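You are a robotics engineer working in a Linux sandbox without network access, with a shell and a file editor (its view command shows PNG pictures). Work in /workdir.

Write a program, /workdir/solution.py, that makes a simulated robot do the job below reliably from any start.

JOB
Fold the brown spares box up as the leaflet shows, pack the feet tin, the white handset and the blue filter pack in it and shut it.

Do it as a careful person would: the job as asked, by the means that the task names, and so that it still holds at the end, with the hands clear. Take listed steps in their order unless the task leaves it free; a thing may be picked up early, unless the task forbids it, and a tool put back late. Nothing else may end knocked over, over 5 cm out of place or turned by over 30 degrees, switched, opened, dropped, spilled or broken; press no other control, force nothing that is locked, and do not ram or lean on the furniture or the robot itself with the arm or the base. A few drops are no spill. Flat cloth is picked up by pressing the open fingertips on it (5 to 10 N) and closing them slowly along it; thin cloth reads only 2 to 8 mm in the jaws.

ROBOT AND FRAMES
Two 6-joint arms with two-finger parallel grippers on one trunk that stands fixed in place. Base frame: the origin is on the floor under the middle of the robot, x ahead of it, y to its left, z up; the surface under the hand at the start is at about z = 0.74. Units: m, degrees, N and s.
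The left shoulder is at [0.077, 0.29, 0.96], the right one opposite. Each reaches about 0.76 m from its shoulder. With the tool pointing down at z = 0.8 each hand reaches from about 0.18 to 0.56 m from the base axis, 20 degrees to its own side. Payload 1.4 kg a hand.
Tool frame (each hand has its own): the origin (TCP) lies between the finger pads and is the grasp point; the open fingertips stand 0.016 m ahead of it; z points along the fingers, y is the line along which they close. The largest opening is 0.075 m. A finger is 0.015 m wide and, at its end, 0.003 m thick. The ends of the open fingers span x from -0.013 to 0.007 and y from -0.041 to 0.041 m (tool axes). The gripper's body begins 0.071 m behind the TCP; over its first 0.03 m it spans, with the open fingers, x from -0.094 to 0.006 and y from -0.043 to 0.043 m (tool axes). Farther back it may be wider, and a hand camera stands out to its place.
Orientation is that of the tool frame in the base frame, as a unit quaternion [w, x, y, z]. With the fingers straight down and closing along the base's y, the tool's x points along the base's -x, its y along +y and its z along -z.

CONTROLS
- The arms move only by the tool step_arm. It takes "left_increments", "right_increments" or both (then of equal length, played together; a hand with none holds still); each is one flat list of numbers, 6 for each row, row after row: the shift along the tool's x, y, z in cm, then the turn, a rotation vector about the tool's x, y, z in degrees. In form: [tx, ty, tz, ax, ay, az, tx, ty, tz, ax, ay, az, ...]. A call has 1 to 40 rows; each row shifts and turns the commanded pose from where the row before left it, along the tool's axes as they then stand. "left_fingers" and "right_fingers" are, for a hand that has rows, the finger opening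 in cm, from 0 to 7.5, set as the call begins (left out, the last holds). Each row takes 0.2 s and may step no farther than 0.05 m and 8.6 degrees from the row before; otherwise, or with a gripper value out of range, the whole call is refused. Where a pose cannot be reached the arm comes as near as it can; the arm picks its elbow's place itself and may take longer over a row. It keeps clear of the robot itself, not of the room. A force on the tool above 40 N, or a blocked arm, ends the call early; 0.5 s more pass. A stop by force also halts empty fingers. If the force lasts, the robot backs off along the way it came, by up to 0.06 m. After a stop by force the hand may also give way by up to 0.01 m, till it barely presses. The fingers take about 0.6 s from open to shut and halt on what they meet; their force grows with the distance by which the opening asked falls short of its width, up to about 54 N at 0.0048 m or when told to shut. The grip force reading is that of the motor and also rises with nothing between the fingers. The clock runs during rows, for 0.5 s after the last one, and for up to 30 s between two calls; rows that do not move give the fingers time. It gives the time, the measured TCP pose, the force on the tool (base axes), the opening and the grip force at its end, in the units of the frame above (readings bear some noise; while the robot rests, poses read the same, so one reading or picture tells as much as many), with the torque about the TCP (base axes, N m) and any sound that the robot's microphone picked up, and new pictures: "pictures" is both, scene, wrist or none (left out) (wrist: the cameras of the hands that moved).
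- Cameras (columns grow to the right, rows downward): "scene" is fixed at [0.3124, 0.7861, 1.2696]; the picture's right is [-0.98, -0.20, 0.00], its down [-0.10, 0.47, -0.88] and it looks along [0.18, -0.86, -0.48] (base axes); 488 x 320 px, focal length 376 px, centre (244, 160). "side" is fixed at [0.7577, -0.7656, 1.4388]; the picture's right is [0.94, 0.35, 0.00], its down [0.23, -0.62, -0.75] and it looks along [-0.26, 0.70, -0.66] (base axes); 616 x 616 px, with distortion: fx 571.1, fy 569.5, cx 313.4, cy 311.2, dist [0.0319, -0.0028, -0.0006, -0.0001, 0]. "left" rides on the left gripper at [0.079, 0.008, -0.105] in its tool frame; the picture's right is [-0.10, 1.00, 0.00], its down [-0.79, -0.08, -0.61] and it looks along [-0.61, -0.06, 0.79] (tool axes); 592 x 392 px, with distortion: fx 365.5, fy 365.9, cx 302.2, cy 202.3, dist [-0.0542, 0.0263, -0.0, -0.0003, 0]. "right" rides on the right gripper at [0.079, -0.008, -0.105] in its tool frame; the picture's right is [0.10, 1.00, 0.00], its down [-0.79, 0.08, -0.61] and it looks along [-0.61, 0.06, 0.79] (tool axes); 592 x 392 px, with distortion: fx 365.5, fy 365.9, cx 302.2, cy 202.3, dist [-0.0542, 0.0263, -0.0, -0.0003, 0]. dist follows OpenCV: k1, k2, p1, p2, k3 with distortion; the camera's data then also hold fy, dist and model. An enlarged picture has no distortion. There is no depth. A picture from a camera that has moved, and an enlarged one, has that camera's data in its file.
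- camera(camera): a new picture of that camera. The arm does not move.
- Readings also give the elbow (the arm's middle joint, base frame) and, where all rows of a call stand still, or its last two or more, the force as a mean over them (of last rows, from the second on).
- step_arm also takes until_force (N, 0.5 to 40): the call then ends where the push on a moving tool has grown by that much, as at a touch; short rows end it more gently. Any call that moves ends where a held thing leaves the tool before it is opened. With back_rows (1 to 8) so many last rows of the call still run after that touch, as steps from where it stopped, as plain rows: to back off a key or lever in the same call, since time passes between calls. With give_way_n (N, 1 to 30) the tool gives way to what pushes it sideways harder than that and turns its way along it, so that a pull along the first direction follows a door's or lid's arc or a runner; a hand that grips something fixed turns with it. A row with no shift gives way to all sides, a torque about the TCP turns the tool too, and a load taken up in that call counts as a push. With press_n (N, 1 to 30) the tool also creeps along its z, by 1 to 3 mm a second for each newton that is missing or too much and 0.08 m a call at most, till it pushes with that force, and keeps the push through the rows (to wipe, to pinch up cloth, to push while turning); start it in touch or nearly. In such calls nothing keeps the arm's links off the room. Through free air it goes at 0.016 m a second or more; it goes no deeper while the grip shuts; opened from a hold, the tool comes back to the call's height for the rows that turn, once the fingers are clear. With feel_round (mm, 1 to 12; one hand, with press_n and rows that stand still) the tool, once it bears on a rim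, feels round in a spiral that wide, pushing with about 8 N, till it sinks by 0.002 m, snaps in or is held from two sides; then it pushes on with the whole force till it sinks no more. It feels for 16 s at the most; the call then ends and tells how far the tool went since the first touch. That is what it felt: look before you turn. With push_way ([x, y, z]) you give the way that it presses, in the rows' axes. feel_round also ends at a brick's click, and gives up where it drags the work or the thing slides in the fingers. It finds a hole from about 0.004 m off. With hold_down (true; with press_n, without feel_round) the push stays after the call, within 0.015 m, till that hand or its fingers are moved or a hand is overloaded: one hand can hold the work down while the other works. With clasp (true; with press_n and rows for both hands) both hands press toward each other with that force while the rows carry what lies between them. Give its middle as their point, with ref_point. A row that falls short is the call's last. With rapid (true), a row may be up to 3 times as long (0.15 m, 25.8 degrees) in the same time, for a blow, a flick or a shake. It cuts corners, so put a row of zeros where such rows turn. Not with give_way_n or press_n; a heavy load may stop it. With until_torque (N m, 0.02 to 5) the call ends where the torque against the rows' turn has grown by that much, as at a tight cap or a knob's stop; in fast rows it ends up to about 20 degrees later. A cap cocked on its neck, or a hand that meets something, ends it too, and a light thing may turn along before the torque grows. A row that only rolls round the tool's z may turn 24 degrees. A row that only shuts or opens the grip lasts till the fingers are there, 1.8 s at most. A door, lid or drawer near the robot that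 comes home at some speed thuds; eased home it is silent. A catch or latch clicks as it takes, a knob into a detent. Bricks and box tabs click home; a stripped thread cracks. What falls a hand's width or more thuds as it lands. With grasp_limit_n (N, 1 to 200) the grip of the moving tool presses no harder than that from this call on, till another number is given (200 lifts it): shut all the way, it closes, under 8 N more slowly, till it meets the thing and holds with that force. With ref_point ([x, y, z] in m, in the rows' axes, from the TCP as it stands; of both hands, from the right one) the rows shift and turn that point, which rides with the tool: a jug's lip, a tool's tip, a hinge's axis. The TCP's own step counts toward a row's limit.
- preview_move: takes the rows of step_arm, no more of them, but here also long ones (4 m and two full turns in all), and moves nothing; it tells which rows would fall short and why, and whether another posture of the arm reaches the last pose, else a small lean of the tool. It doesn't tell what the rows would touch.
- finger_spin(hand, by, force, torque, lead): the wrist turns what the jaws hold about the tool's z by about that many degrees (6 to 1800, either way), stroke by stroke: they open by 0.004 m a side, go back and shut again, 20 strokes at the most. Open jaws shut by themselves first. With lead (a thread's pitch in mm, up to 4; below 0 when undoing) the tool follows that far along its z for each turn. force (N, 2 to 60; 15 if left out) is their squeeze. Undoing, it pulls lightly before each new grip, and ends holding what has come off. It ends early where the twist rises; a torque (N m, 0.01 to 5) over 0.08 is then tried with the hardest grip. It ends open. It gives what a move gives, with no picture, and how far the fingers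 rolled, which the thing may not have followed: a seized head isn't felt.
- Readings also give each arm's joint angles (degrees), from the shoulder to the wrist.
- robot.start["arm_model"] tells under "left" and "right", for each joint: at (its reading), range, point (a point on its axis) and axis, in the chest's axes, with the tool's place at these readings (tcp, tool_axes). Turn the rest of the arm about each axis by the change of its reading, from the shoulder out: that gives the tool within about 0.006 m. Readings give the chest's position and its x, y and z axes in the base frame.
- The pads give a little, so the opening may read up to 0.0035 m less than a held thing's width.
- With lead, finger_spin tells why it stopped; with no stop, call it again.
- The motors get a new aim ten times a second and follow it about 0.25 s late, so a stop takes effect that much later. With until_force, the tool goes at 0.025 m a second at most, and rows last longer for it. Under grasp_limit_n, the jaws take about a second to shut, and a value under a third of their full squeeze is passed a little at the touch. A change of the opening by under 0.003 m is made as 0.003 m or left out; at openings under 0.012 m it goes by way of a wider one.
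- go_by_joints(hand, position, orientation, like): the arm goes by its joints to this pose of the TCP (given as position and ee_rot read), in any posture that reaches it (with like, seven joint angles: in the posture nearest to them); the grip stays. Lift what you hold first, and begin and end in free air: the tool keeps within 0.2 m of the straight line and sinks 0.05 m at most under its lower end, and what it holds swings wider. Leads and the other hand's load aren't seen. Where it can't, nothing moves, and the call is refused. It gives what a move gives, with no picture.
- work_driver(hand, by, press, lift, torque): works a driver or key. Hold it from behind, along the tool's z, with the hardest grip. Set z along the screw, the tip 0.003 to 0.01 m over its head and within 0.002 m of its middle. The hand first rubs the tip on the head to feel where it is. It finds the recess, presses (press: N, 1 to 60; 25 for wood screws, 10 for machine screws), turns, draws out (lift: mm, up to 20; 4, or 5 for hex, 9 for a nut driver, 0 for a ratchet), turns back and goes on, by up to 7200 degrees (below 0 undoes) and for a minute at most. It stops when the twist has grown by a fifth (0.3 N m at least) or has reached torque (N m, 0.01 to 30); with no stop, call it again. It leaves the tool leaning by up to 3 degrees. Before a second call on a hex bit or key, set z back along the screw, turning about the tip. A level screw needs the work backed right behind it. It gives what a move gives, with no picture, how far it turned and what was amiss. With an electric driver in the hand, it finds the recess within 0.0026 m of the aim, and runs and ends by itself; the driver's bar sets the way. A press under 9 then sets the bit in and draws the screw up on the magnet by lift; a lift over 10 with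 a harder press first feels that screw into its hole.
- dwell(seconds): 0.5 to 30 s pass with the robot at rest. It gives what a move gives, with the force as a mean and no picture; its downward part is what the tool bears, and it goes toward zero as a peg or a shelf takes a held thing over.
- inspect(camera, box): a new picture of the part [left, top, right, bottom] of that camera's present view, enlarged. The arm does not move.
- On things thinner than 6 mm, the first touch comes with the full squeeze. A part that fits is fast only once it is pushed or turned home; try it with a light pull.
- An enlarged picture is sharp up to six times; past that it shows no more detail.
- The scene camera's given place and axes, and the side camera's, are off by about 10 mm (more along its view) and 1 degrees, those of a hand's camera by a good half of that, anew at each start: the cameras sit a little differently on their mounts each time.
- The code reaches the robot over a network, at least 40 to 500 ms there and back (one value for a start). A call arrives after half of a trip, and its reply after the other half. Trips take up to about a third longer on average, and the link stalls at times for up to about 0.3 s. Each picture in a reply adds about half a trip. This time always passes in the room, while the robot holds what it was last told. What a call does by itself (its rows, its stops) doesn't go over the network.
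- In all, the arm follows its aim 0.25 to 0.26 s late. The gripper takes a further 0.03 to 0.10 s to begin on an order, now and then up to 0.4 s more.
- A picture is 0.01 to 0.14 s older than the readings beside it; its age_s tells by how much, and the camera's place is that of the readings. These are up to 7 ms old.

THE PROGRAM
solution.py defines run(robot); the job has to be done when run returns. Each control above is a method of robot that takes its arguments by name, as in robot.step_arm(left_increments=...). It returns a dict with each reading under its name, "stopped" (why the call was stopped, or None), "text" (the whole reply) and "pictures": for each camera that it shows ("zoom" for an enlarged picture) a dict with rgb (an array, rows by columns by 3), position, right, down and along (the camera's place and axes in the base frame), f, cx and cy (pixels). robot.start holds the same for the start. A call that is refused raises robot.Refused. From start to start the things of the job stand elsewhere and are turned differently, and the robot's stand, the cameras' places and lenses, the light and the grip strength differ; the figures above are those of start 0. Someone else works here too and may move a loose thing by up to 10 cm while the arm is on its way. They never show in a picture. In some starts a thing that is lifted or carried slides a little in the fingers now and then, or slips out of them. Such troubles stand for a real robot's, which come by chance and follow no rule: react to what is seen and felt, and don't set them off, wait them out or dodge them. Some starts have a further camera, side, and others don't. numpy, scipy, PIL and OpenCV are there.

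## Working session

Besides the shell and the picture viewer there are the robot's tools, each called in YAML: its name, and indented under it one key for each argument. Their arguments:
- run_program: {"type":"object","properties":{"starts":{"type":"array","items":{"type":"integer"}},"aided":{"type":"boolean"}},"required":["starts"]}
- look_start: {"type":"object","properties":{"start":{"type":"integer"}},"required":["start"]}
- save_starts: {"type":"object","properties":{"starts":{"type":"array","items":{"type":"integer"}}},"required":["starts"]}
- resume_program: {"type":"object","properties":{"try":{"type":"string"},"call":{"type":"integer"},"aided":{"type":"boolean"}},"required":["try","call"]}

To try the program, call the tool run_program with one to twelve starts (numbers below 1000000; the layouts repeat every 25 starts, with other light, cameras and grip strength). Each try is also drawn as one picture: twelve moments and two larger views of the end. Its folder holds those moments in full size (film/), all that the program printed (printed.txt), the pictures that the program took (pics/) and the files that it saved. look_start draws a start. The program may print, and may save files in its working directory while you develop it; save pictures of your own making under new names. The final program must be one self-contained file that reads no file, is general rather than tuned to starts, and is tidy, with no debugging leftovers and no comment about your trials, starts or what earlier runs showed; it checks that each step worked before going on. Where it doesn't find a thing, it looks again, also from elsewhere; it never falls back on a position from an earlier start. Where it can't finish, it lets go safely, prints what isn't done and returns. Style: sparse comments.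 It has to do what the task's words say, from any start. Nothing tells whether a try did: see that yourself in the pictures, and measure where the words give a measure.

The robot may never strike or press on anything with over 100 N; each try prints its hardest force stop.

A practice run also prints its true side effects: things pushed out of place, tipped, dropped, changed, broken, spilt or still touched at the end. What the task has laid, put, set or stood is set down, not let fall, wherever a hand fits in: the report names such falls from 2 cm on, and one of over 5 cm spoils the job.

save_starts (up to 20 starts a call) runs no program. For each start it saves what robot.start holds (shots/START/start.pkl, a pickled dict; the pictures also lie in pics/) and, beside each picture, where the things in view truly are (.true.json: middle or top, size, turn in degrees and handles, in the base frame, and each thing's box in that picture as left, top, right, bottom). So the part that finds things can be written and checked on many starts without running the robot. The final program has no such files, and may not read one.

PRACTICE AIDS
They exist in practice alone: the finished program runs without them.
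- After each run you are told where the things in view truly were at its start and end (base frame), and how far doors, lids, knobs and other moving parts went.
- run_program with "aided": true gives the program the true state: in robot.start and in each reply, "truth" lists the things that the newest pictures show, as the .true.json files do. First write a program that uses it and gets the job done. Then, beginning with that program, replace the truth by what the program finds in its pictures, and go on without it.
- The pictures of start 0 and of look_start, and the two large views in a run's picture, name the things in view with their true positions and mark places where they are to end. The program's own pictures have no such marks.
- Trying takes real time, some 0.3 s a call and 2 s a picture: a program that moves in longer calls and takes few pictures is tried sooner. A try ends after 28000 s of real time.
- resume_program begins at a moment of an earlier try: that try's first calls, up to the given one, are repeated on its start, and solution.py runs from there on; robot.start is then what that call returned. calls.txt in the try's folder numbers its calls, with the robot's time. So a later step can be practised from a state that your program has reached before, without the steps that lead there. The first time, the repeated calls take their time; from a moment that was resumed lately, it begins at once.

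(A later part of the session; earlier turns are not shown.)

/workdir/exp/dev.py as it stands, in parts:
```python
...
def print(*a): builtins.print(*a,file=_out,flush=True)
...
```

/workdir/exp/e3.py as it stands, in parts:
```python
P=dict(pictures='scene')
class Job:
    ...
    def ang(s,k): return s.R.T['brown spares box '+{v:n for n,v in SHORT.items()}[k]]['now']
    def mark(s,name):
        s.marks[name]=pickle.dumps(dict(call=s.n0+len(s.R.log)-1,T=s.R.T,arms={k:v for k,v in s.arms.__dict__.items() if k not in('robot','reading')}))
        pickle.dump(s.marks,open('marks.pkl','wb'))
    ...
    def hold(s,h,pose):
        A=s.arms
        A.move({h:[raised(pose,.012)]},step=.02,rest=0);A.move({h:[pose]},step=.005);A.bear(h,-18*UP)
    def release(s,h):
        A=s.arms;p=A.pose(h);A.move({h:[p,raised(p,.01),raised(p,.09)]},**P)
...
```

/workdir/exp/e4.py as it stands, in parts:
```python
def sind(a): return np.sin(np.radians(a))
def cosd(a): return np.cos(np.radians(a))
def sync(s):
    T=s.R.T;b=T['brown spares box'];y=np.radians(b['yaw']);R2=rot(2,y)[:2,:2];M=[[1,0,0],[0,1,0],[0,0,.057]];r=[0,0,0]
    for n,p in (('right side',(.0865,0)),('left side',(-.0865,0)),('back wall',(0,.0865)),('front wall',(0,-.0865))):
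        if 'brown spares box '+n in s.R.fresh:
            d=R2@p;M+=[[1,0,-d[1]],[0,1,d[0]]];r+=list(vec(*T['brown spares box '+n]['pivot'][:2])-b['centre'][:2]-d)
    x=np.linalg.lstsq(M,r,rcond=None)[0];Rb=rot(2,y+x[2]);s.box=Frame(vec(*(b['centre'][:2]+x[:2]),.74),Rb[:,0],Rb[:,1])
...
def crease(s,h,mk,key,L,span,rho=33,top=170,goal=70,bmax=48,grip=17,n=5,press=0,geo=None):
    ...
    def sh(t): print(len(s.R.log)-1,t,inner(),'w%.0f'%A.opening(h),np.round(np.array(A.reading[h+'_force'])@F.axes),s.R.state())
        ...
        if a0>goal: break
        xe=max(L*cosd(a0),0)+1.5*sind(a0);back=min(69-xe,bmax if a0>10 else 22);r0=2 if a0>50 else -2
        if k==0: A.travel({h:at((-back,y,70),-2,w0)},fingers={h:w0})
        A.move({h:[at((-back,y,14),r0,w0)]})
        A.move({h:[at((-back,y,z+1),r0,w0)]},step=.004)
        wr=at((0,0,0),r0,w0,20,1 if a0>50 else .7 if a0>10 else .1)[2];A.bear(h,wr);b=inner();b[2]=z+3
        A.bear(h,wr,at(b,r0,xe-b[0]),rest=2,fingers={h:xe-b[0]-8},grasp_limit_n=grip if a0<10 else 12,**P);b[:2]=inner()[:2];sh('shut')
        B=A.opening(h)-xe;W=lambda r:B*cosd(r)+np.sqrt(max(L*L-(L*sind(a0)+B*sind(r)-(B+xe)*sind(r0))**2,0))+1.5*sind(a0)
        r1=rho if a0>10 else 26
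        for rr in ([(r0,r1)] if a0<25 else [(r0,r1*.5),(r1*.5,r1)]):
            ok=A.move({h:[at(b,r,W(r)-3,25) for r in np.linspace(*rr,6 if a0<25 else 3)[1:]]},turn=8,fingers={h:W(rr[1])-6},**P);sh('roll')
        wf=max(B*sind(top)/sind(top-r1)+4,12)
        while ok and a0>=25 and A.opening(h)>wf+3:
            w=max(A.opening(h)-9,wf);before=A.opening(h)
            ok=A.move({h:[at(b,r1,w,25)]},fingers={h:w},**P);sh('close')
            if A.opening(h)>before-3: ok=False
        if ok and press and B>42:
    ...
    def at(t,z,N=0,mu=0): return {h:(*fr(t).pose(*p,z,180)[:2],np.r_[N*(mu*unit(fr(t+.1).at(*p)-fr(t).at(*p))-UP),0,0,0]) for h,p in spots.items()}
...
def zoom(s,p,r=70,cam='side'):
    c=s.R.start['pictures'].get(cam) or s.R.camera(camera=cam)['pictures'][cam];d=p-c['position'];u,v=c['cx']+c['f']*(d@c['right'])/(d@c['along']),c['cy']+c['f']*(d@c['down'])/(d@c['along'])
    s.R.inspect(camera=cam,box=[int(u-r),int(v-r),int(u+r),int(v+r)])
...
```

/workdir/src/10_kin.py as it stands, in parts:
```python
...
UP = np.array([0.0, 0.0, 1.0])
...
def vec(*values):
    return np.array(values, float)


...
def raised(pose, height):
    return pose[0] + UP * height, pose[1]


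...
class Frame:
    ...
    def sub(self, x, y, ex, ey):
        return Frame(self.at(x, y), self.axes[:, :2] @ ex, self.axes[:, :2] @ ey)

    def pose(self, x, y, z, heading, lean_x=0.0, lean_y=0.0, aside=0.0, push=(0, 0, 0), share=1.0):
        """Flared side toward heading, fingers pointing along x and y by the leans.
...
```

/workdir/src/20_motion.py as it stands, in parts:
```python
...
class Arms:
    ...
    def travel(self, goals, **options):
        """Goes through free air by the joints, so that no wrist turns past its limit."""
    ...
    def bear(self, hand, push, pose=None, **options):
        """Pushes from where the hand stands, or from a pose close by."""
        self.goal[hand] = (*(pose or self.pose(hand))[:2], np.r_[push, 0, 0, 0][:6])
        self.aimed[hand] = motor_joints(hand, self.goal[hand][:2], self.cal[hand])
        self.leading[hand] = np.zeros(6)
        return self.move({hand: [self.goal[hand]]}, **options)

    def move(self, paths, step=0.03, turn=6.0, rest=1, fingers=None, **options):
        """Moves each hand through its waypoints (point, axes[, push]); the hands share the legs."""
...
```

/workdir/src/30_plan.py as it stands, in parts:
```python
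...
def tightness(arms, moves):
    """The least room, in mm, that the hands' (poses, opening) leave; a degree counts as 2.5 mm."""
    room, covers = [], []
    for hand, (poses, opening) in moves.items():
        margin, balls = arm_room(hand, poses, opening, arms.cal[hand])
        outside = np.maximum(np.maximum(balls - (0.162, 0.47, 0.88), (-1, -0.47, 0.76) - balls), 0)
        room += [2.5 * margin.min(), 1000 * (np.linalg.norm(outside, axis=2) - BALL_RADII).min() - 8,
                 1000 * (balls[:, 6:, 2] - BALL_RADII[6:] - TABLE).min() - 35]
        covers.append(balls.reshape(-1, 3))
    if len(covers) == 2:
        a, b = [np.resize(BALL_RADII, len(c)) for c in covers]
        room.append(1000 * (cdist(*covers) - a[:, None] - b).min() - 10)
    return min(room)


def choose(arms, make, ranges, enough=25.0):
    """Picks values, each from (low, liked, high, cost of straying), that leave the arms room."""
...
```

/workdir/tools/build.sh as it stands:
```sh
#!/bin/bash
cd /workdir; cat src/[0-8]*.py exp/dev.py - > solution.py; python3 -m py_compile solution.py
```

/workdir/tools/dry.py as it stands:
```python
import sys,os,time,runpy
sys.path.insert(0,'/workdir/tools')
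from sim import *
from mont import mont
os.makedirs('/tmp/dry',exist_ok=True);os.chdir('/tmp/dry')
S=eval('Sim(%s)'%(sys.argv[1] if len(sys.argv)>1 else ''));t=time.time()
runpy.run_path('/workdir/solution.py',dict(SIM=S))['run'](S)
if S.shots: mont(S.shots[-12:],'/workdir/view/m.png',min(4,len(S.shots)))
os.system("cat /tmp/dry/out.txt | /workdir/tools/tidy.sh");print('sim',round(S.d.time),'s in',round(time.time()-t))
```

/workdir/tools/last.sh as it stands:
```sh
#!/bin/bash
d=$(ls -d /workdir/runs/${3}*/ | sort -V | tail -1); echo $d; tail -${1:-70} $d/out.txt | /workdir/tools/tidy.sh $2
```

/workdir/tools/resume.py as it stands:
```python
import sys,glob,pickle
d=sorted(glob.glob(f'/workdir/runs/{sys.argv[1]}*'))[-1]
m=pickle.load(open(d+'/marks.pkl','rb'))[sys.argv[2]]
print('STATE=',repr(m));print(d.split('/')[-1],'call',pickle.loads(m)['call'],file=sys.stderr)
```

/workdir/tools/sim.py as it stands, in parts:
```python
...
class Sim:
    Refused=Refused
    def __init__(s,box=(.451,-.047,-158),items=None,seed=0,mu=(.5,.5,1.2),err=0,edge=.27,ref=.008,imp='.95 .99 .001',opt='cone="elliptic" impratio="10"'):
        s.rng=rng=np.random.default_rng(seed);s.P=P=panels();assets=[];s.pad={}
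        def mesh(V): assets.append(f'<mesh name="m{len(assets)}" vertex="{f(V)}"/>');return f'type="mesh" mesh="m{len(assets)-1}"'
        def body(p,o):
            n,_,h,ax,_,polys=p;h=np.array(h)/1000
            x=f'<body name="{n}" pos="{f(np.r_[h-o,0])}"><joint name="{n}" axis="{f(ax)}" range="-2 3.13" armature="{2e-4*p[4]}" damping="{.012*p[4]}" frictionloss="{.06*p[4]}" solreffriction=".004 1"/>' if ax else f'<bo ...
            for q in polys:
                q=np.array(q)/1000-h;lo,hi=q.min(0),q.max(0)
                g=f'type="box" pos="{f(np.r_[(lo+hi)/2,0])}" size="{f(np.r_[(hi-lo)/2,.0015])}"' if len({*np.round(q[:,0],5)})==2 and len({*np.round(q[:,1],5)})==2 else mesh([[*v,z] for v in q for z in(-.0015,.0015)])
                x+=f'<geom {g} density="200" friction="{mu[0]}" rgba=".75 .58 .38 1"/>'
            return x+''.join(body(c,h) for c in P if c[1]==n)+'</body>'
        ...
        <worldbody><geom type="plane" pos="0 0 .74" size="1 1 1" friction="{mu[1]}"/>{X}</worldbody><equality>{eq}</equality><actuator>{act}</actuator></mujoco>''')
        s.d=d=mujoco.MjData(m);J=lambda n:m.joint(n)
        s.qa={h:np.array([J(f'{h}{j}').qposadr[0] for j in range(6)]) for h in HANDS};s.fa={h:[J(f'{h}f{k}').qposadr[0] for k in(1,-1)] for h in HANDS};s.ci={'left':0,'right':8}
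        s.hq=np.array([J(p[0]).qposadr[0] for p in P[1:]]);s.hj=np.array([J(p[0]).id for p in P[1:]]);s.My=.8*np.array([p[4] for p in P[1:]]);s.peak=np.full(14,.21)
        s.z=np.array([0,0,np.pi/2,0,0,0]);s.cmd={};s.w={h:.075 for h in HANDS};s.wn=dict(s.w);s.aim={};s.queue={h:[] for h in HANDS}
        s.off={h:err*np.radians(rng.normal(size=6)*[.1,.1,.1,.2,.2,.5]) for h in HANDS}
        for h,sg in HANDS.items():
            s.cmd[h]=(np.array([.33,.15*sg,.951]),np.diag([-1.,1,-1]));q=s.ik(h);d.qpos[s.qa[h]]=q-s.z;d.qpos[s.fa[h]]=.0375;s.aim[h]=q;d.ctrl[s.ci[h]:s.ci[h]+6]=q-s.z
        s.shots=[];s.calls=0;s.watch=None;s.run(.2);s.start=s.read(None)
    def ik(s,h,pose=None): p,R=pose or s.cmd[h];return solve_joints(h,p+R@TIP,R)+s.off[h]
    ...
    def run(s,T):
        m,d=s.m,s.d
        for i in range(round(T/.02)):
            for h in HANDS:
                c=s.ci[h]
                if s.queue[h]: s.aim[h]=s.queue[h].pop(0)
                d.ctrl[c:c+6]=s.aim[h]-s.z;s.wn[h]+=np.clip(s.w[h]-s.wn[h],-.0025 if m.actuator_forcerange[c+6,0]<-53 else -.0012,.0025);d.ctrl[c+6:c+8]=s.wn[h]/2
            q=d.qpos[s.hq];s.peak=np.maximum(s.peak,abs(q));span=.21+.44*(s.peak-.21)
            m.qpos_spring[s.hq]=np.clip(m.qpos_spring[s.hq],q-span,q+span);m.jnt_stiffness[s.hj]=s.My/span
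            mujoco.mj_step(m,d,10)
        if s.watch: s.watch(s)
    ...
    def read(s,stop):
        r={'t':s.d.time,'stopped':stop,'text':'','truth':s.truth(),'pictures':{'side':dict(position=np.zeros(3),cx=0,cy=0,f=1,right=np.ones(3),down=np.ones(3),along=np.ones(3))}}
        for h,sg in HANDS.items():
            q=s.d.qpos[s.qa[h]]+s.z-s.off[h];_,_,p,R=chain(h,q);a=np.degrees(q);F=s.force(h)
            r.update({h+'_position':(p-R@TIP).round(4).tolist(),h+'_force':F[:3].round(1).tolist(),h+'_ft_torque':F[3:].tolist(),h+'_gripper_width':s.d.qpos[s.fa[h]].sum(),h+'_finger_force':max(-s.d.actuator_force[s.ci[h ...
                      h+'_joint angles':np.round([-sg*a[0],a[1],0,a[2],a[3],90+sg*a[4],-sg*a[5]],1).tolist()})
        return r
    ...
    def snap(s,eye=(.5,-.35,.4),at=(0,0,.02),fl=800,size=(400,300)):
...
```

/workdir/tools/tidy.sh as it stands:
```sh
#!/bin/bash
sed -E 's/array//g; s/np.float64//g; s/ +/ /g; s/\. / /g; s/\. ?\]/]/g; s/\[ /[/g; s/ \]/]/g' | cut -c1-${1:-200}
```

```bash
cd /workdir && tools/last.sh 200 170 | grep -v -E "shut"
```

```text
/workdir/runs/030_start0/
0 [(([51 , -19.7, 4.7]), ([0.5, 1.4, 9.7])), (([50.8, 216.1, 3.6]), ([0.8, 0.1, 10.8]))] box=0.451,-0.047,-158 wL=3
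0.33 [(([51.2, -25.3, 5.8]), ([3 , -3.4, 8.1])), (([58.3, 205.4, 4.7]), ([5.2, -2 , 8]))] box=0.425,-0.017,-163 wL=2
0.66 [(([50.8, -37 , 5.4]), ([3.7, -4.7, 9.2])), (([67.5, 193.2, 5.3]), ([6 , -1.5, 7.7]))] box=0.401,0.006,-170
1 [(([51.5, -47.5, 5.3]), ([2.6, -6 , 8.7])), (([77.7, 179.6, 5.5]), ([6.3, -2.3, 8.1]))] box=0.374,0.028,-178
14 dragged 
crease wR [-0.8 -2 90 25.1]
28 roll [-12.7 -0.3 7.9] w48 [-0 -0 25] wR=46
34 free [-22.7 -2 16.4] w75 [0 0 -2] wR=20
44 roll [-22.7 -0.9 8.8] w46 [-1 -0 24] wR=76
50 free [-34.2 -1.7 16.2] w75 [-0 1 -2] box=0.375,0.029,-177 wR=37
60 roll [-34.3 -1.2 7.2] w47 [-0 -0 27] wR=85
62 roll [-31.6 -1.3 8.6] w24 [-0 -0 24] wR=136
64 close [-30.2 -1.4 8.9] w15 [-1 -1 23] wR=153
66 close [-29.6 -1.4 8.9] w12 [-0 -1 24] wR=159
74 free [-40.4 -1.5 15.3] w75 [1 1 -2] wR=86
crease wL [0 0 90 37.9]
88 roll [-17.6 2.4 7.9] w50 [-3 1 24] wL=48
94 free [-23.9 1.4 13.3] w75 [0 -1 -1] wL=22
104 roll [-17.9 4.5 9.5] w37 [3 -1 14] box=0.371,0.032,179 wL=50
112 free [-34.6 2.2 11.9] w75 [1 -1 -1] box=0.370,0.032,178 wL=27
122 roll [-31.9 2.7 7] w57 [-4 1 28] wL=68
124 roll [-30.5 4.5 5.7] w34 [-10 3 31] wL=116
126 close [-29.2 4.3 6] w24 [-9 3 31] wL=133
128 close [-29.5 4.8 5.5] w16 [-7 3 28] wL=151
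130 close [-28.5 4.8 5.7] w12 [-8 4 30] wL=159
138 free [-34.7 2.5 13.3] w75 [0 -0 -1] wL=87
crease fl [0 0 90 43.9]
152 roll [-19.1 -4.3 7.6] w54 [-1 1 27] box=0.370,0.030,178 fl=47
158 free [-19.9 -1.9 13.6] w75 [-2 1 -1] fl=20
168 roll [-26.1 -4.6 8.7] w48 [-1 3 22] fl=83
174 free [-30 -0.4 13.6] w74 [-1 -1 -1] box=0.370,0.030,178 fl=41
184 roll [-33.9 -2.2 7.3] w37 [1 0 26] fl=104
186 roll [-33.7 -4 8.4] w24 [-0 1 25] fl=140
188 close [-33.6 -4.4 8.2] w15 [1 2 25] fl=159
196 free [-35.6 -0.1 14] w75 [0 -0 -1] fl=83
206 roll [-42.6 -4.5 7.4] w39 [0 0 26] fl=124
208 roll [-42.8 -6 8.1] w34 [-0 1 26] fl=133
210 close [-43 -6.7 8.1] w24 [0 2 24] fl=151
212 close [-43 -6.8 8.4] w17 [1 1 25] fl=162
214 close [-43.1 -7.4 8.1] w13 [-1 1 26] fl=166
222 free [-44.6 -1.1 13.7] w75 [-0 -0 -2] fl=94
crease sR [-14.7 1.5 90 14.2]
238 roll [-15.8 -17.1 7.4] w58 [-1 2 25] sR=41
244 free [-20.4 -14.3 14] w75 [1 -1 -2] sR=17
254 roll [-16.3 -17.7 8.9] w51 [-1 3 23] box=0.372,0.028,178 sR=66
260 free [-24.9 -13.9 12.8] w75 [1 0 -2] sR=33
270 roll [-27.4 -14.6 6.3] w51 [1 2 26] sR=75
272 roll [-25.7 -15.7 8.3] w35 [-1 3 26] sR=108
274 close [-25.4 -15.9 8.7] w25 [-1 5 25] sR=121
276 close [-23.4 -16.9 8.6] w20 [-2 5 26] sR=132
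284 free [-27.9 -12.9 13.1] w75 [-1 -0 -2] sR=68
294 roll [-44.6 -18.7 5.4] w42 [-1 2 25] sR=126
296 roll [-44.8 -18.3 8.3] w33 [-2 2 26] sR=137 feR=-6 beR=-6
298 close [-40.7 -18.8 8.7] w29 [-1 3 26] sR=140 feR=-11 beR=-11
302 flat [-39.4 -19.9 7.7] w33 [-5 4 25] sR=134 feR=0 beR=0
304 flat [-39.6 -19.6 6.7] w34 [-5 3 27] sR=136 feR=-3 beR=-3
306 flat [-37.2 -19.4 5.9] w34 [-4 3 27] feR=-5 beR=-5
314 free [-46 -15.4 13.5] w75 [0 -0 -1] sR=80 feR=-1 beR=-1
crease sL [-13.1 2.3 90 25.1]
328 roll [-16.6 -13.4 6.5] w57 [1 0 23] box=0.370,0.028,178 sL=41
334 free [-21.3 -15.3 13.2] w74 [1 1 -1] sL=17
344 roll [-19 -11.5 6.9] w51 [0 -0 20] box=0.368,0.028,178 sL=68
350 free [-25.7 -14.1 11.7] w75 [-0 0 -1] sL=34
360 roll [-27.3 -13.7 5.6] w50 [1 1 23] sL=77
362 roll [-26.2 -13 6.5] w33 [-2 0 25] sL=110
364 close [-26.1 -12.8 6.5] w26 [-1 -0 25] sL=119
366 close [-25.8 -12.9 6.5] w20 [-0 0 25] sL=129
374 free [-30.1 -15.2 13.5] w75 [0 1 -2] sL=68
384 roll [-47.8 -12.7 5.5] w43 [0 1 24] sL=121
386 roll [-42.6 -12 6.5] w30 [-1 1 23] sL=136 feL=-4 beL=-4
394 free [-49.1 -16.2 11.6] w75 [0 0 -2] sL=76 feL=-1 beL=-1
404 roll [-46 -14.9 5.6] w38 [-0 2 23] sL=135
406 roll [-44.8 -14.3 6.5] w31 [-1 1 26] sL=138 feL=-8 beL=-8
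408 close [-43.8 -14.2 6.5] w29 [-1 0 23] sL=140 feL=-12 beL=-12
416 free [-48.4 -16.9 12.2] w75 [-0 0 -2] sL=81 feL=1 beL=1
ear [58.1 -0.8 -15 -19.7 50 181.2 -0.5 -22.6] 26.767159027906537
432 60 [33.8 27.4 24.4] w1 [-2.4 0.9 0.9] sR=83 feR=64
434 150 [24.9 -31.3 20.4] w1 [2.4 -1 -1.2] sR=80 feR=147
436 free sR=77 feR=78
ear [-180 0 -15 0 45 180 0 -10] 31.87133871211151
450 60 [30.7 27.2 20.6] w1 [-4.4 0.2 -0.9] sL=87 feL=62
452 150 [22.1 -27.6 24.6] w1 [2.7 3.4 1] sL=74 feL=163
454 free feL=85
ear [51.7 2.6 -22.7 8.3 44.5 190 9 35] 29.072750049581213
468 60 [34 21.3 26.1] w0 [-1.5 0.9 0.9] box=0.382,0.027,175 sL=92 feL=86 beR=62
470 150 [22.4 -31.5 21.5] w0 [3.4 -0.4 0.1] sR=70 beR=155
472 free beR=82
ear [-180 0 -15 0 45 180 0 10] 37.226918444337656
486 60 [25.7 22 19.1] w0 [-5.1 -0.6 -0.1] sL=87 feL=85 beL=60
488 150 [20.5 -28.1 25.4] w0 [4.4 2.4 1.2] sL=73 beL=160
490 free sL=72 beL=85
box=0.382,0.027,175 sR=70 sL=72 feR=78 feL=85 beR=82 beL=85 wR=86 wL=87 fl=94
crease iw [0 0 90 43.1]
507 roll [-19.2 -4.6 5.9] w61 [-0 -0 26] box=0.383,0.028,176 sL=86 feL=121
513 free [-20.6 -0.9 13.4] w74 [0 -0 -2] sL=82 feL=85
523 roll [-14.6 -2.4 6.4] w60 [1 0 25] sL=87 feL=114 wt=19 iw=23
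529 free [-17 -0.2 13] w75 [-0 1 -1] sL=82 feL=85 wt=4 iw=6
539 roll [-13.7 -3 6.5] w58 [0 1 24] sL=87 feL=113 wt=21 iw=32
545 free [-17.2 -0.5 14.8] w75 [0 -0 -0] sL=82 feL=85 wt=5 iw=10
STOP stopped in row 7 (left hand): the arm was blocked (hand on something outside); the commanded pose is now the measured one
555 roll [-15.7 -0.5 7.4] w52 [0 -0 5] box=0.388,0.027,179 sL=92 feL=121 fw=3 wt=23 iw=38
561 free [-23.6 2.2 9.4] w75 [0 -0 -1] box=0.388,0.026,178 sL=82 feL=85 fw=0 wt=7 iw=16
STOP stopped in row 7 (left hand): the arm was blocked; the commanded pose is now the measured one
571 roll [-19 0.5 9.2] w47 [-1 0 0] box=0.392,0.001,-180 sL=85 feL=103 fw=1 wt=9 iw=26
577 free [-27.7 0.3 8.6] w75 [1 0 -2] sL=82 feL=85 fw=0
box=0.392,0.001,-180 sR=70 sL=82 feR=78 feL=85 beR=82 beL=85 wt=9 iw=26 wR=86 wL=87 fl=94
```

```bash
cd /workdir
python3 - <<'EOF'
s=open('tools/sim.py').read()
s=s.replace("edge=.27,","edge=.27,pre={},").replace("        s.shots=[];","""        for i,p in enumerate(P[1:]):
            for n,v in pre.items():
                if p[0].endswith(n): s.peak[i]=np.radians(v);m.qpos_spring[s.hq[i]]=.56*(s.peak[i]-.21);d.qpos[s.hq[i]]=.6*(s.peak[i]-.21)
        s.shots=[];""")
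open('tools/sim.py','w').write(s)
EOF
tools/last.sh 22 | grep shut
cat > exp/b4.py <<'EOF'
def body(J):
    crease(J,'left',lambda:J.box.sub(0,-135,(0,-1),(-1,0)),'iw',46.7,(-10,0,10,3),top=170,goal=70,bmax=34,geo=lambda:J.ang('iw')+J.ang('wt'),n=6)
    J.mark('iw');zoom(J,J.box.at(0,-140),60)
EOF
sed -i 's/r1=rho if a0>10 else 26/r1=rho if a0>10 or geo else 26/' exp/e4.py
(python3 tools/resume.py 030 dragged; cat exp/e3.py exp/e4.py exp/b4.py) | tools/build.sh
```

```text
505 shut [-20.2 -0.1 4.6] w70 [1 1 18] box=0.382,0.029,175
521 shut [-19.2 -0.5 4.5] w69 [1 2 18] box=0.383,0.030,176
537 shut [-19.2 -0.9 4.4] w69 [1 1 19] box=0.383,0.032,176
553 shut [-22.1 0.1 4.6] w70 [1 -0 18] box=0.383,0.034,176
569 shut [-26.1 1.1 4.3] w71 [1 -2 23] box=0.388,0.027,178030_start0 call 16
```

resume_program:
  try: "030_start0"
  call: 16
  aided: true

```text
start 0: the program ran to its end; ended at 80 s after 66 calls; force stops 0; side effects: none; picture: runs/031_start0/film.png
truly, at the start (base frame, m): brown spares box middle [0.451, -0.047, 0.742], turned -158.0 degrees; feet tin middle [0.399, 0.304, 0.752], turned -49.0 degrees; brown spares box inside top [0.451, -0.048, 0.744], turned -158.0 degrees; white handset middle [0.643, 0.059, 0.748], turned 117.0 degrees; blue filter pack middle [0.663, -0.431, 0.75], turned -158.0 degrees; brown spares box right back ear middle [0.39, -0.188, 0.742], turned to -0.0 degrees (shut 90.0, open 0.0); brown spares box inner wall middle [0.391, 0.102, 0.742], turned to -0.0 degrees (shut 90.0, open 0.0); brown spares box right side middle [0.349, -0.088, 0.742], turned to 0.1 degrees (shut 90.0, open 0.0); brown spares box wall top middle [0.4, 0.079, 0.742], turned to -0.0 degrees (shut 90.0, open 0.0); brown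 spares box right front ear middle [0.308, 0.016, 0.742], turned to 0.0 degrees (shut 90.0, open 0.0); brown spares box front wall middle [0.41, 0.055, 0.742], turned to -0.0 degrees (shut 90.0, open 0.0); brown spares box right lid wing middle [0.44, -0.285, 0.742], turned to 0.0 degrees (shut 90.0, open 0.0); brown spares box back wall middle [0.492, -0.148, 0.742], turned to 0.0 degrees (shut 90.0, open 0.0); brown spares box left front ear middle [0.51, 0.098, 0.743], turned to -0.0 degrees (shut 90.0, open 0.0); brown spares box lid middle [0.531, -0.245, 0.742], turned to -0.0 degrees (shut 90.0, open 0.0); brown spares box left back ear middle [0.592, -0.107, 0.743], turned to -0.0 degrees (shut 90.0, open 0.0)
truly, at the end (base frame, m): brown spares box middle [0.373, 0.028, 0.742], turned -178.0 degrees; feet tin middle [0.399, 0.304, 0.752], turned -49.0 degrees; brown spares box inside top [0.374, 0.027, 0.743], turned -178.0 degrees; white handset middle [0.643, 0.059, 0.748], turned 117.0 degrees; blue filter pack middle [0.663, -0.431, 0.75], turned -158.0 degrees; brown spares box inner wall middle [0.369, 0.171, 0.766], turned to 59.4 degrees (shut 90.0, open 0.0); brown spares box wall top middle [0.369, 0.163, 0.743], turned to 19.2 degrees (shut 90.0, open 0.0); brown spares box front wall middle [0.37, 0.138, 0.741], turned to 0.0 degrees (shut 90.0, open 0.0); brown spares box left front ear middle [0.479, 0.143, 0.742], turned to 0.1 degrees (shut 90.0, open 0.0); brown spares box right front ear middle [0.261, 0.137, 0.742], turned to 0.1 degrees (shut 90.0, open 0.0); brown spares box lid flap middle [0.383, -0.284, 0.742], turned to 0.0 degrees (shut 90.0, open 0.0); brown spares box lid middle [0.38, -0.185, 0.741], turned to 0.0 degrees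 (shut 90.0, open 0.0); brown spares box left side middle [0.483, 0.032, 0.742], turned to 0.0 degrees (shut 90.0, open 0.0); brown spares box right side middle [0.264, 0.025, 0.742], turned to 0.4 degrees (shut 90.0, open 0.0); brown spares box right lid wing middle [0.281, -0.191, 0.742], turned to 0.0 degrees (shut 90.0, open 0.0); brown spares box left lid wing middle [0.479, -0.185, 0.742], turned to 1.3 degrees (shut 90.0, open 0.0)
truly, parts that move: brown spares box right back ear turns from 90 (shut) to 0 (open) degrees: -0 at the start, -0 to -0 on the way, 0 at the end; brown spares box inner wall turns from 90 (shut) to 0 (open) degrees: -0 at the start, -0.1 to 117.4 on the way, 59.4 at the end; brown spares box right side turns from 90 (shut) to 0 (open) degrees: 0.1 at the start, 0.1 to 0.4 on the way, 0.4 at the end; brown spares box wall top turns from 90 (shut) to 0 (open) degrees: -0 at the start, -0 to 41.5 on the way, 19.2 at the end; brown spares box right front ear turns from 90 (shut) to 0 (open) degrees: 0 at the start, 0 to 0.1 on the way, 0.1 at the end; brown spares box front wall turns from 90 (shut) to 0 (open) degrees: -0 at the start, -0.1 to -0 on the way, 0 at the end; brown spares box right lid wing turns from 90 (shut) to 0 (open) degrees: 0 at the start, 0 to 0.1 on the way, 0 at the end; brown spares box back wall turns from 90 (shut) to 0 (open) degrees: 0 at the start, 0 to 0 on the way, -0 at the end
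```

```bash
cd /workdir && tools/last.sh 200 170
```

```text
/workdir/runs/031_start0/
crease iw [0 0 90 39.5]
10 shut [-20.8 0.7 4.4] w70 [2 -2 19] box=0.374,0.029,-178 wL=1
12 roll [-16 -1.8 7.2] w59 [-1 1 25] wt=25 iw=27
18 free [-19.4 2 13.4] w75 [0 0 -1] wt=8 iw=8
26 shut [-22.2 -0.6 4.3] w70 [-0 -0 20] box=0.374,0.030,-178
28 roll [-17 -3.1 7.6] w55 [-1 1 24] box=0.374,0.028,-178 wt=34 iw=35
34 free [-20.7 1 14.2] w74 [0 -1 -2] box=0.374,0.026,-178 wt=13 iw=13
42 shut [-22.6 0.7 4.4] w68 [1 -1 20] box=0.374,0.028,-178
44 roll [-21.1 -0.4 5.5] w60 [-0 1 26] wt=28 iw=31
46 roll [-19.9 -1.5 7.1] w47 [-2 1 25] wt=42 iw=50
48 close [-19.4 -1.7 7.4] w38 [-0 2 24] wt=40 iw=64
50 close [-17.8 -2.6 7.1] w29 [1 2 24] wt=33 iw=83
52 close [-16.9 -2.3 7.6] w20 [1 2 26] wt=35 iw=96
54 close [-14.6 -2.6 8.1] w14 [-0 3 24] wt=33 iw=117
62 free [-21 1.8 14.1] w75 [1 -0 -2] box=0.373,0.028,-178 wt=19 iw=59
```

```bash
cd /workdir && cat >> exp/e4.py <<'EOF'
def square(s,h,F):
    A=s.arms;at=lambda z,w,N=0:F.pose(-3,-20,z,90,5,0,w/2,(0,0,-N))
    A.travel({h:F.pose(5,-20,80,90)},fingers={h:44},grasp_limit_n=6);A.move({h:[F.pose(5,-20,20,90),F.pose(-2,-20,14,90,10)]})
    A.move({h:[F.pose(-2,-20,14,90,10)]},fingers={h:3},rest=3,**P);s.sh('square',h,F)
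    A.move({h:[F.pose(0,-20,20,90)]},fingers={h:44});A.move({h:[F.pose(5,-20,80,90)]},**P);s.sh('free');s.sync()
def wall(s):
    A=s.arms;h,o=s.front,s.back;F=s.box.sub(0,-86.5,(0,-1),(-1,0));D=lambda a:vec(cosd(a),sind(a));Y=-8
    def Z(): zoom(s,s.box.at(0,-80,30),60) if 'SIM' not in globals() else SIM.snap(eye=(-.5,-.05,.1),at=(0,-.09,.035),fl=1300,size=(330,220))
    def corner(a,f): return 45.1*D(a)+6.7*D(a+f*.35)+(0,1.5)
    def held(a,lean,r=24):
        b=corner(a,90+lean-a)+r*D(90+lean);n=(3 if a>5 else 0)*D(a+90);return F.pose(b[0],Y,b[1],90,lean,push=(n[0],0,n[1]))
    def behind(a,lean,w,r=41,f=3):
        b=r*D(a)+1.5*D(a-90)+(0,1.5);n=f*D(a+90);return F.pose(b[0],Y,b[1],90,lean,0,-w/2,(n[0],0,n[1]))
    def make(u,v,hh,lu,lv): return {h:([held(90,30),behind(90,0,30),behind(50,-42,75)],42),o:([s.box.pose(u,v,2,hh,lu,lv)],0)}
    x,room=choose(A,make,[(-20,0,20,1),(20,50,60,3),(150,180,260,0),(-30,0,10,2),(-40,-20,0,2)]);print('wall',x,room)
    H=make(*x)[o][0][0];f0=s.ang('wt')+s.ang('iw')
    A.travel({o:raised(H,.09),h:held(0,f0-90,80)},fingers={h:36,o:0},grasp_limit_n=200);s.hold(o,H)
    A.move({h:[held(0,f0-90)]},step=.015);A.move({h:[held(0,f0-90)]},fingers={h:0},grasp_limit_n=15,rest=3,**P);s.sh('grip',h,F)
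    A.move({h:[held(a,min(f0-90+a*.7,30)) for a in (15,30,45,60,75,90)]},step=.008,**P);s.sh('raised',h,F);Z()
    A.move({h:[held(70,30)[:2],held(52,28)[:2]]},step=.008);A.move({h:[held(52,28)[:2]]},fingers={h:40},rest=2);A.move({h:[held(52,28,65)[:2]]},**P);s.sh('let go');a=s.ang('fw')
    A.move({h:[F.pose(55,Y,95,90,0,0,-37),F.pose(60,Y,45,90,-42,0,-37),behind(a-15,-42,75,f=0)]},fingers={h:75},**P);Z()
    for W,w in (([behind(b,-42,75) for b in (60,75,90)],75),([behind(90,-42,58)],58),([behind(90,-42,42)],42),([behind(90,-20,42),behind(90,0,42)],42),([behind(90,0,34,30)],34),([behind(90,0,24,21)],24),([behind(90,0,16,16)],16),([behind(90,0,10,16,0)],0)):
        A.move({h:W},step=.008,fingers={h:w},rest=2,grasp_limit_n=12,**P);s.sh('w',h,F);Z()
    A.bear(h,-30*UP,rest=2,**P);s.sh('down',h,F);Z();s.mark('gripped')
    A.bear(h,0*UP);A.move({h:[A.goal[h]]},fingers={h:35},rest=2);s.release(h);s.release(o);s.sh('done');s.sync();Z()
EOF
cat > exp/b4.py <<'EOF'
def body(J):
    for k in (1,-1): square(J,'left',J.box.sub(k*86.5,0,(k,0),(0,1)))
    wall(J)
EOF
cat exp/e3.py exp/e4.py exp/b4.py | tools/build.sh; timeout 550 python3 tools/dry.py "box=(.375,.03,178),mu=(.5,.5,1),pre={'side':135,'ear':155,'top':42,'inner wall':117,'wing':165,'flap':168}" | head -48
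```

```text
6 square [0.7 -19.4 15.9] w7 [2.6 -2 1.4] box=0.376,0.030,178 sR=92 sL=69 feR=80 feL=80 beR=80 beL=80 wt=17 iw=59 wR=86 wL=86 fl=87
10 free box=0.379,0.030,178 sR=70
16 square [2.3 -18.1 18.4] w7 [3.8 2.5 0.2] box=0.380,0.029,178 sR=69 sL=92
20 free box=0.376,0.029,178 sL=70
wall [-1.1 52 150 3.7 -31.8] 19.22509689690786
32 grip [59.6 -8 27.6] w2 [0.4 0.3 2.1] box=0.388,0.031,180 sL=69 wt=16 iw=60
34 raised [-7.2 -5.6 75.3] w2 [7.5 -3 -1.9] box=0.388,0.030,179 sR=68 sL=68 feR=87 feL=87 fw=83 wt=9 iw=29
40 let go sR=69 sL=69 feR=81 feL=81 fw=40 wt=17 iw=59
44 w [-21 -8.1 62.9] w75 [4.8 0.4 -1.5] feR=96 feL=96 fw=82 wt=16 iw=58
46 w [-16.5 -7.8 58.6] w58 [3.5 0.4 1] box=0.388,0.029,179 sR=70 sL=70 feR=99 feL=99 fw=85 wt=15 iw=57
48 w [-11.1 -7.9 54] w42 [3.5 0.3 1.2] sR=71 sL=71 feR=98 feL=98
50 w [-26.1 -6.5 52.7] w42 [4.4 -2.9 3.7] sR=78 sL=78 feR=116 feL=116 fw=96 wt=21 iw=64
52 w [-21.4 -6 50.5] w34 [1 -0.7 12.6] sR=80 sL=80 fw=95 wt=23 iw=66
54 w [-16.6 -5.2 49.4] w27 [2 0.3 21.3] sR=82 sL=82 feR=115 feL=115 fw=94 wt=22 iw=72
56 w [-14.3 -4.7 48.7] w24 [2.3 0.2 24.1] sR=83 sL=83 feR=114 feL=114 fw=93 wt=21 iw=77
58 w [-11.3 -4.3 48.4] w21 [-0.6 0.5 15.6] sR=85 sL=85 feR=111 feL=111 fw=92 iw=82
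60 down [0.2 -4.3 45.2] w16 [0.6 -0.2 25.6] sR=88 sL=88 feR=89 feL=89 fw=81 wt=27 iw=105
68 done sR=70 sL=70 feR=81 feL=81 fw=46 wt=17 iw=59
sim 61 s in 6
```

View /workdir/view/m.png

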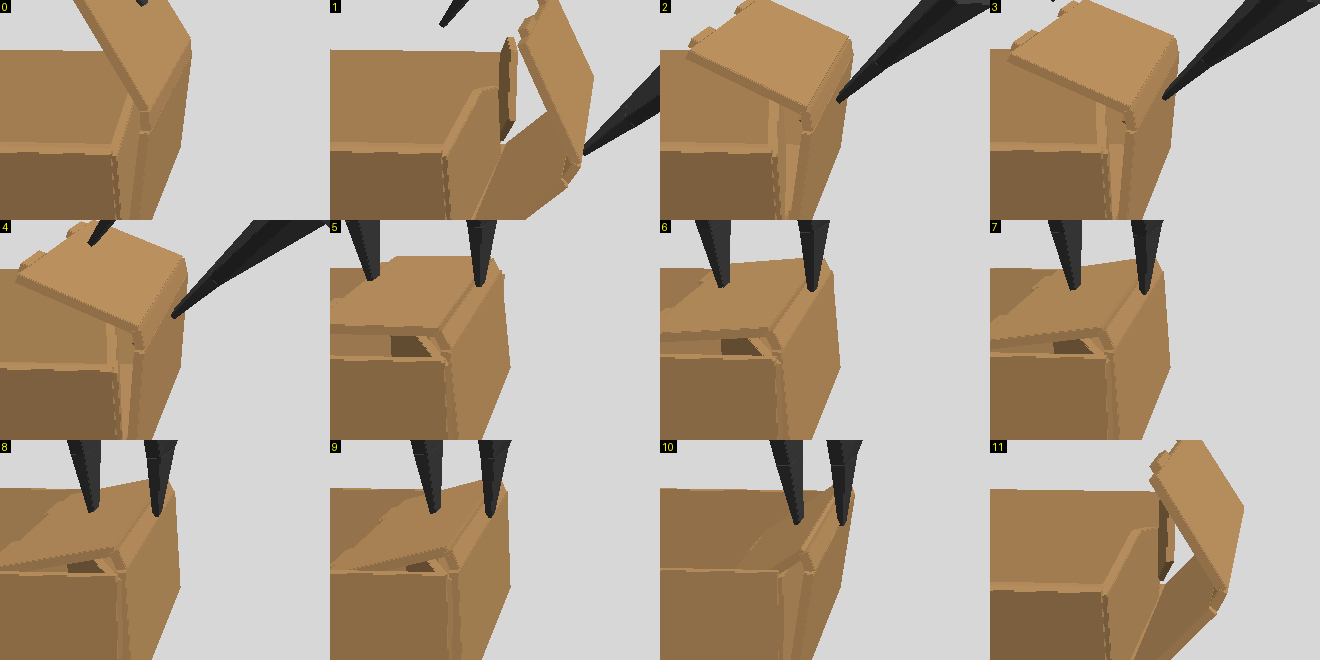

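```bash
cd /workdir && python3 - <<'EOF'
s=open('tools/sim.py').read()
s=s.replace('frictionloss="{.06*p[4]}" solreffriction=".004 1"','frictionloss="{.07*p[4]}" solreffriction=".004 1" solimpfriction=".9999 .9999 .001"').replace(".44*(s.peak",".43*(s.peak").replace("=.56*(s.peak","=.57*(s.peak")
open('tools/sim.py','w').write(s)
s=open('exp/e4.py').read()
s=s.replace("r=41,f=3","r=38,f=3").replace("[behind(90,-20,42),behind(90,0,42)],42),([behind(90,0,34,30)],34)","[behind(90,-20,42,33,1),behind(90,0,42,31,0)],42),([behind(90,0,32,26,0)],32)").replace("24,21)]","24,20,0)]").replace("16,16)]","16,16,0)]")
open('exp/e4.py','w').write(s)
EOF
cat exp/e3.py exp/e4.py exp/b4.py | tools/build.sh; timeout 550 python3 tools/dry.py "box=(.375,.03,178),mu=(.5,.5,1),pre={'side':138,'ear':155,'top':42,'inner wall':117,'wing':165,'flap':168}" | head -48
```

```text
6 square [-0.1 -20.1 15.4] w7 [2.7 -2.2 1.4] box=0.377,0.030,178 sR=92 sL=76 feR=86 feL=86 beR=86 beL=86 wt=18 iw=63 wR=92 wL=92 fl=94
10 free box=0.379,0.030,178 sR=78
16 square [0.8 -18.8 16.7] w7 [3.7 2.4 0.2] box=0.378,0.030,178 sR=77 sL=92
20 free box=0.376,0.030,178 sL=78
wall [-0.4 49.6 150.7 1.3 -34.6] 20.30200486731911
32 grip [55.8 -8 28.8] w2 [0.5 0.4 1.6] box=0.383,0.031,179 sL=75 beL=87
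34 raised [-7.3 -6.9 75.3] w2 [7.3 -3.2 -1.3] box=0.383,0.029,179 feR=87 feL=87 fw=81 wt=10 iw=31 fl=93
40 let go fw=41 wt=17 iw=57
44 w [-22.2 -8.3 61.1] w75 [4.6 0.2 -1.4] fw=80
46 w [-18 -8 56.8] w58 [3.1 0.4 1] feR=88 feL=91 fw=84
48 w [-12.7 -8.2 52.2] w42 [3 0.4 1.2] feL=92 fw=85 iw=58
50 w [-18.4 -6.6 38.2] w42 [2.9 -3.3 2.8] box=0.383,0.028,179 sR=82 sL=84 feR=89 fw=86 wt=30 iw=86
52 w [-14.2 -5.9 35.1] w32 [-0.6 -0.5 5] sR=83 sL=83 feL=89 fw=88 wt=33 iw=94
54 w [-11.2 -5.3 32.2] w24 [-0.4 -0.6 7] sR=84 sL=84 wt=36 iw=104
56 w [-8.2 -4.8 30] w16 [-0.5 -0.6 8.6] sR=86 sL=86 feR=90 feL=90 fw=89 wt=39 iw=117
58 w [-4.7 -4.6 28] w7 [-1.7 2 4.1] sR=87 sL=87 fw=91 wt=49 iw=130
60 down [-4.4 -4.7 23.8] w8 [-1.4 1 23.2] sR=88 sL=88 fw=90 wt=56 iw=124
68 done sR=77 sL=77 feR=85 feL=85 fw=42 wt=28 iw=74
sim 60 s in 7
```

View /workdir/view/m.png

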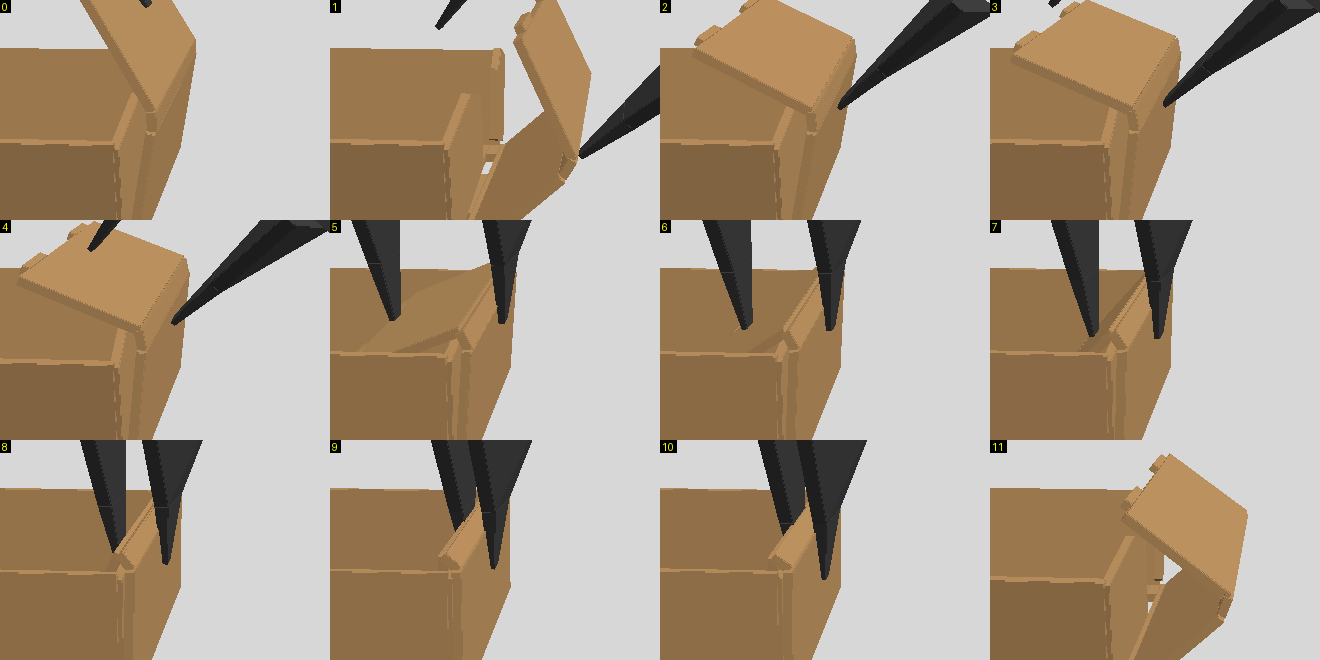

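```bash
cd /workdir && python3 - <<'EOF'
s=open('exp/e4.py').read()
a=s.index("def wall(s):")
s=s[:a]+'''def wall(s):
    A=s.arms;h,o=s.front,s.back;F=s.box.sub(0,-86.5,(0,-1),(-1,0));D=lambda a:vec(cosd(a),sind(a));G={}
    def Z(): zoom(s,s.box.at(0,-80,30),60) if 'SIM' not in globals() else SIM.snap(eye=(-.5,-.05,.1),at=(0,-.09,.035),fl=1000,size=(330,220))
    def corner(a,f): return 45.1*D(a)+6.7*D(a+f*.3)+(0,1.5)
    def held(a,lean,r=24):
        b=corner(a,90+lean-a)+r*D(90+lean);n=(3 if a>5 else 0)*D(a+90);return F.pose(b[0],G['Y'],b[1],G['H'],lean,push=(n[0],0,n[1]))
    def behind(a,lean,w,r=38,f=3):
        b=r*D(a)+1.5*D(a-90)+(0,1.5);n=f*D(a+90);return F.pose(b[0],G['Y'],b[1],G['H'],lean,G['P']*(1+lean/42),-w/2,(n[0],0,n[1]-4*(f==0 and w>10)))
    def make(Y,H,Pi,u,v,hh,lu,lv,py,ph,px,pl):
        G.update(Y=Y,H=np.sign(H+1e-9)*90,P=Pi)
        return [{h:([held(90,30),behind(90,0,30),behind(50,-42,75)],42),o:([s.box.pose(u,v,2,hh,lu,lv)],0)},{h:([behind(90,0,10,18)],10),o:([F.pose(-4,py,z,ph,px,pl) for z in (45,70)],3)}]
    x,room=choose(A,make,[(-40,0,40,2),(-1,0,1,0),(-25,0,25,4),(-20,0,20,1),(20,50,60,3),(150,180,260,0),(-30,0,10,2),(-40,-20,0,2),(-72,0,72,0),(130,180,230,3),(-25,0,25,3),(-25,0,25,3)]);print('wall',x,room)
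    M=make(*x);H=M[0][o][0][0];top=M[1][o][0];f0=s.ang('wt')+s.ang('iw');Y=G['Y']
    A.travel({o:raised(H,.09),h:held(0,f0-90,80)},fingers={h:36,o:0},grasp_limit_n=200);s.hold(o,H)
    A.move({h:[held(0,f0-90)]},step=.015);A.move({h:[held(0,f0-90)]},fingers={h:0},grasp_limit_n=15,rest=3,**P);s.sh('grip',h,F)
    A.move({h:[held(a,min(f0-90+a*.7,30)) for a in (15,30,45,60,75,90)]},step=.008,**P);s.sh('raised',h,F)
    A.move({h:[held(70,30)[:2],held(45,30)[:2]]},step=.008);A.move({h:[held(45,30)[:2]]},fingers={h:40},rest=2);A.move({h:[held(45,30,65)[:2]]},**P);s.sh('let go');a=s.ang('fw')
    s.sync();F=s.box.sub(0,-86.5,(0,-1),(-1,0))
    A.move({h:[F.pose(55,Y,95,G['H'],0,0,-37),F.pose(60,Y,45,G['H'],-42,0,-37),behind(a-15,-42,75)[:2]]},fingers={h:75},**P);Z()
    for W,w in (([behind(b,-42,75) for b in (60,75,90)],75),([behind(90,-42,58)],58),([behind(90,-42,42)],42),([behind(90,-20,42,33,1),behind(90,0,42,31,0)],42),([behind(90,0,32,26,0)],32),([behind(90,0,24,20,0)],24),([behind(90,0,16,18,0)],16),([behind(90,0,10,18,0)],7)):
        A.move({h:W},step=.008,fingers={h:w},rest=2,grasp_limit_n=10,**P);s.sh('w',h,F);Z()
    s.release(o);A.travel({o:raised(top[1],.02)},fingers={o:3});A.move({o:[top[1],raised(top[0],.012)]},step=.01,**P);s.sh('over',o,F);Z()
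    A.move({o:[raised(top[0],.004)]},step=.004)
    for n in (15,25,33): A.bear(o,-n*UP,rest=2,**P);s.sh('press',o,F)
    Z();s.mark('pressed');A.bear(o,0*UP);s.release(o);s.sh('top free')
    A.bear(h,0*UP);A.move({h:[A.goal[h]]},fingers={h:35},rest=2);s.release(h);s.sh('done');s.sync();Z()
'''
open('exp/e4.py','w').write(s)
s=open('src/30_plan.py').read()
s=s.replace('''    room, covers = [], []
''','''    if isinstance(moves, list):
        return min(tightness(arms, stage) for stage in moves)
    room, covers = [], []
''')
open('src/30_plan.py','w').write(s)
EOF
cat exp/e3.py exp/e4.py exp/b4.py | tools/build.sh; timeout 550 python3 tools/dry.py "box=(.375,.03,178),mu=(.5,.5,1),pre={'side':138,'ear':155,'top':42,'inner wall':117,'wing':165,'flap':168}" | tail -20
```

```text
6 square [-0.1 -20.1 15.4] w7 [2.7 -2.2 1.4] box=0.377,0.030,178 sR=92 sL=76 feR=86 feL=86 beR=86 beL=86 wt=18 iw=63 wR=92 wL=92 fl=94
10 free box=0.379,0.030,178 sR=78
16 square [0.8 -18.8 16.7] w7 [3.7 2.4 0.2] box=0.378,0.030,178 sR=77 sL=92
20 free box=0.376,0.030,178 sL=78
wall [40 0.5 3.4 -6.4 43.8 150 1.6 -20 68.6 145.9 20.6 -9.6] -29.21870993944635
32 grip [55.3 40.1 28.6] w2 [0.3 0.5 1.7] box=0.384,0.030,178 sL=92 beL=88 bw=1
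^^^^^^^^^^^^^^^^^^^^^^^^^^^^^^^^^^^^^^^^^^^^^^^^^^^^^^^^^^^^
 File "/workdir/solution.py", line 315, in move
 commands[h].append(self.lead(h, between(last[h], to[h], t), push))
 ~~~~~~~~~^^^^^^^^^^^^^^^^^^^^^^^^^^^^^^^^^^^^^
 File "/workdir/solution.py", line 275, in lead
 raise Failed(f"a pose of the {hand} hand is out of reach {pose[0]} {np.degrees(q)}")
<run_path>.Failed: a pose of the left hand is out of reach [0.4 0.1 0.8] [-36 68.4 38.6 90.8 24.5 -37.9]

sim 29 s in 2
```

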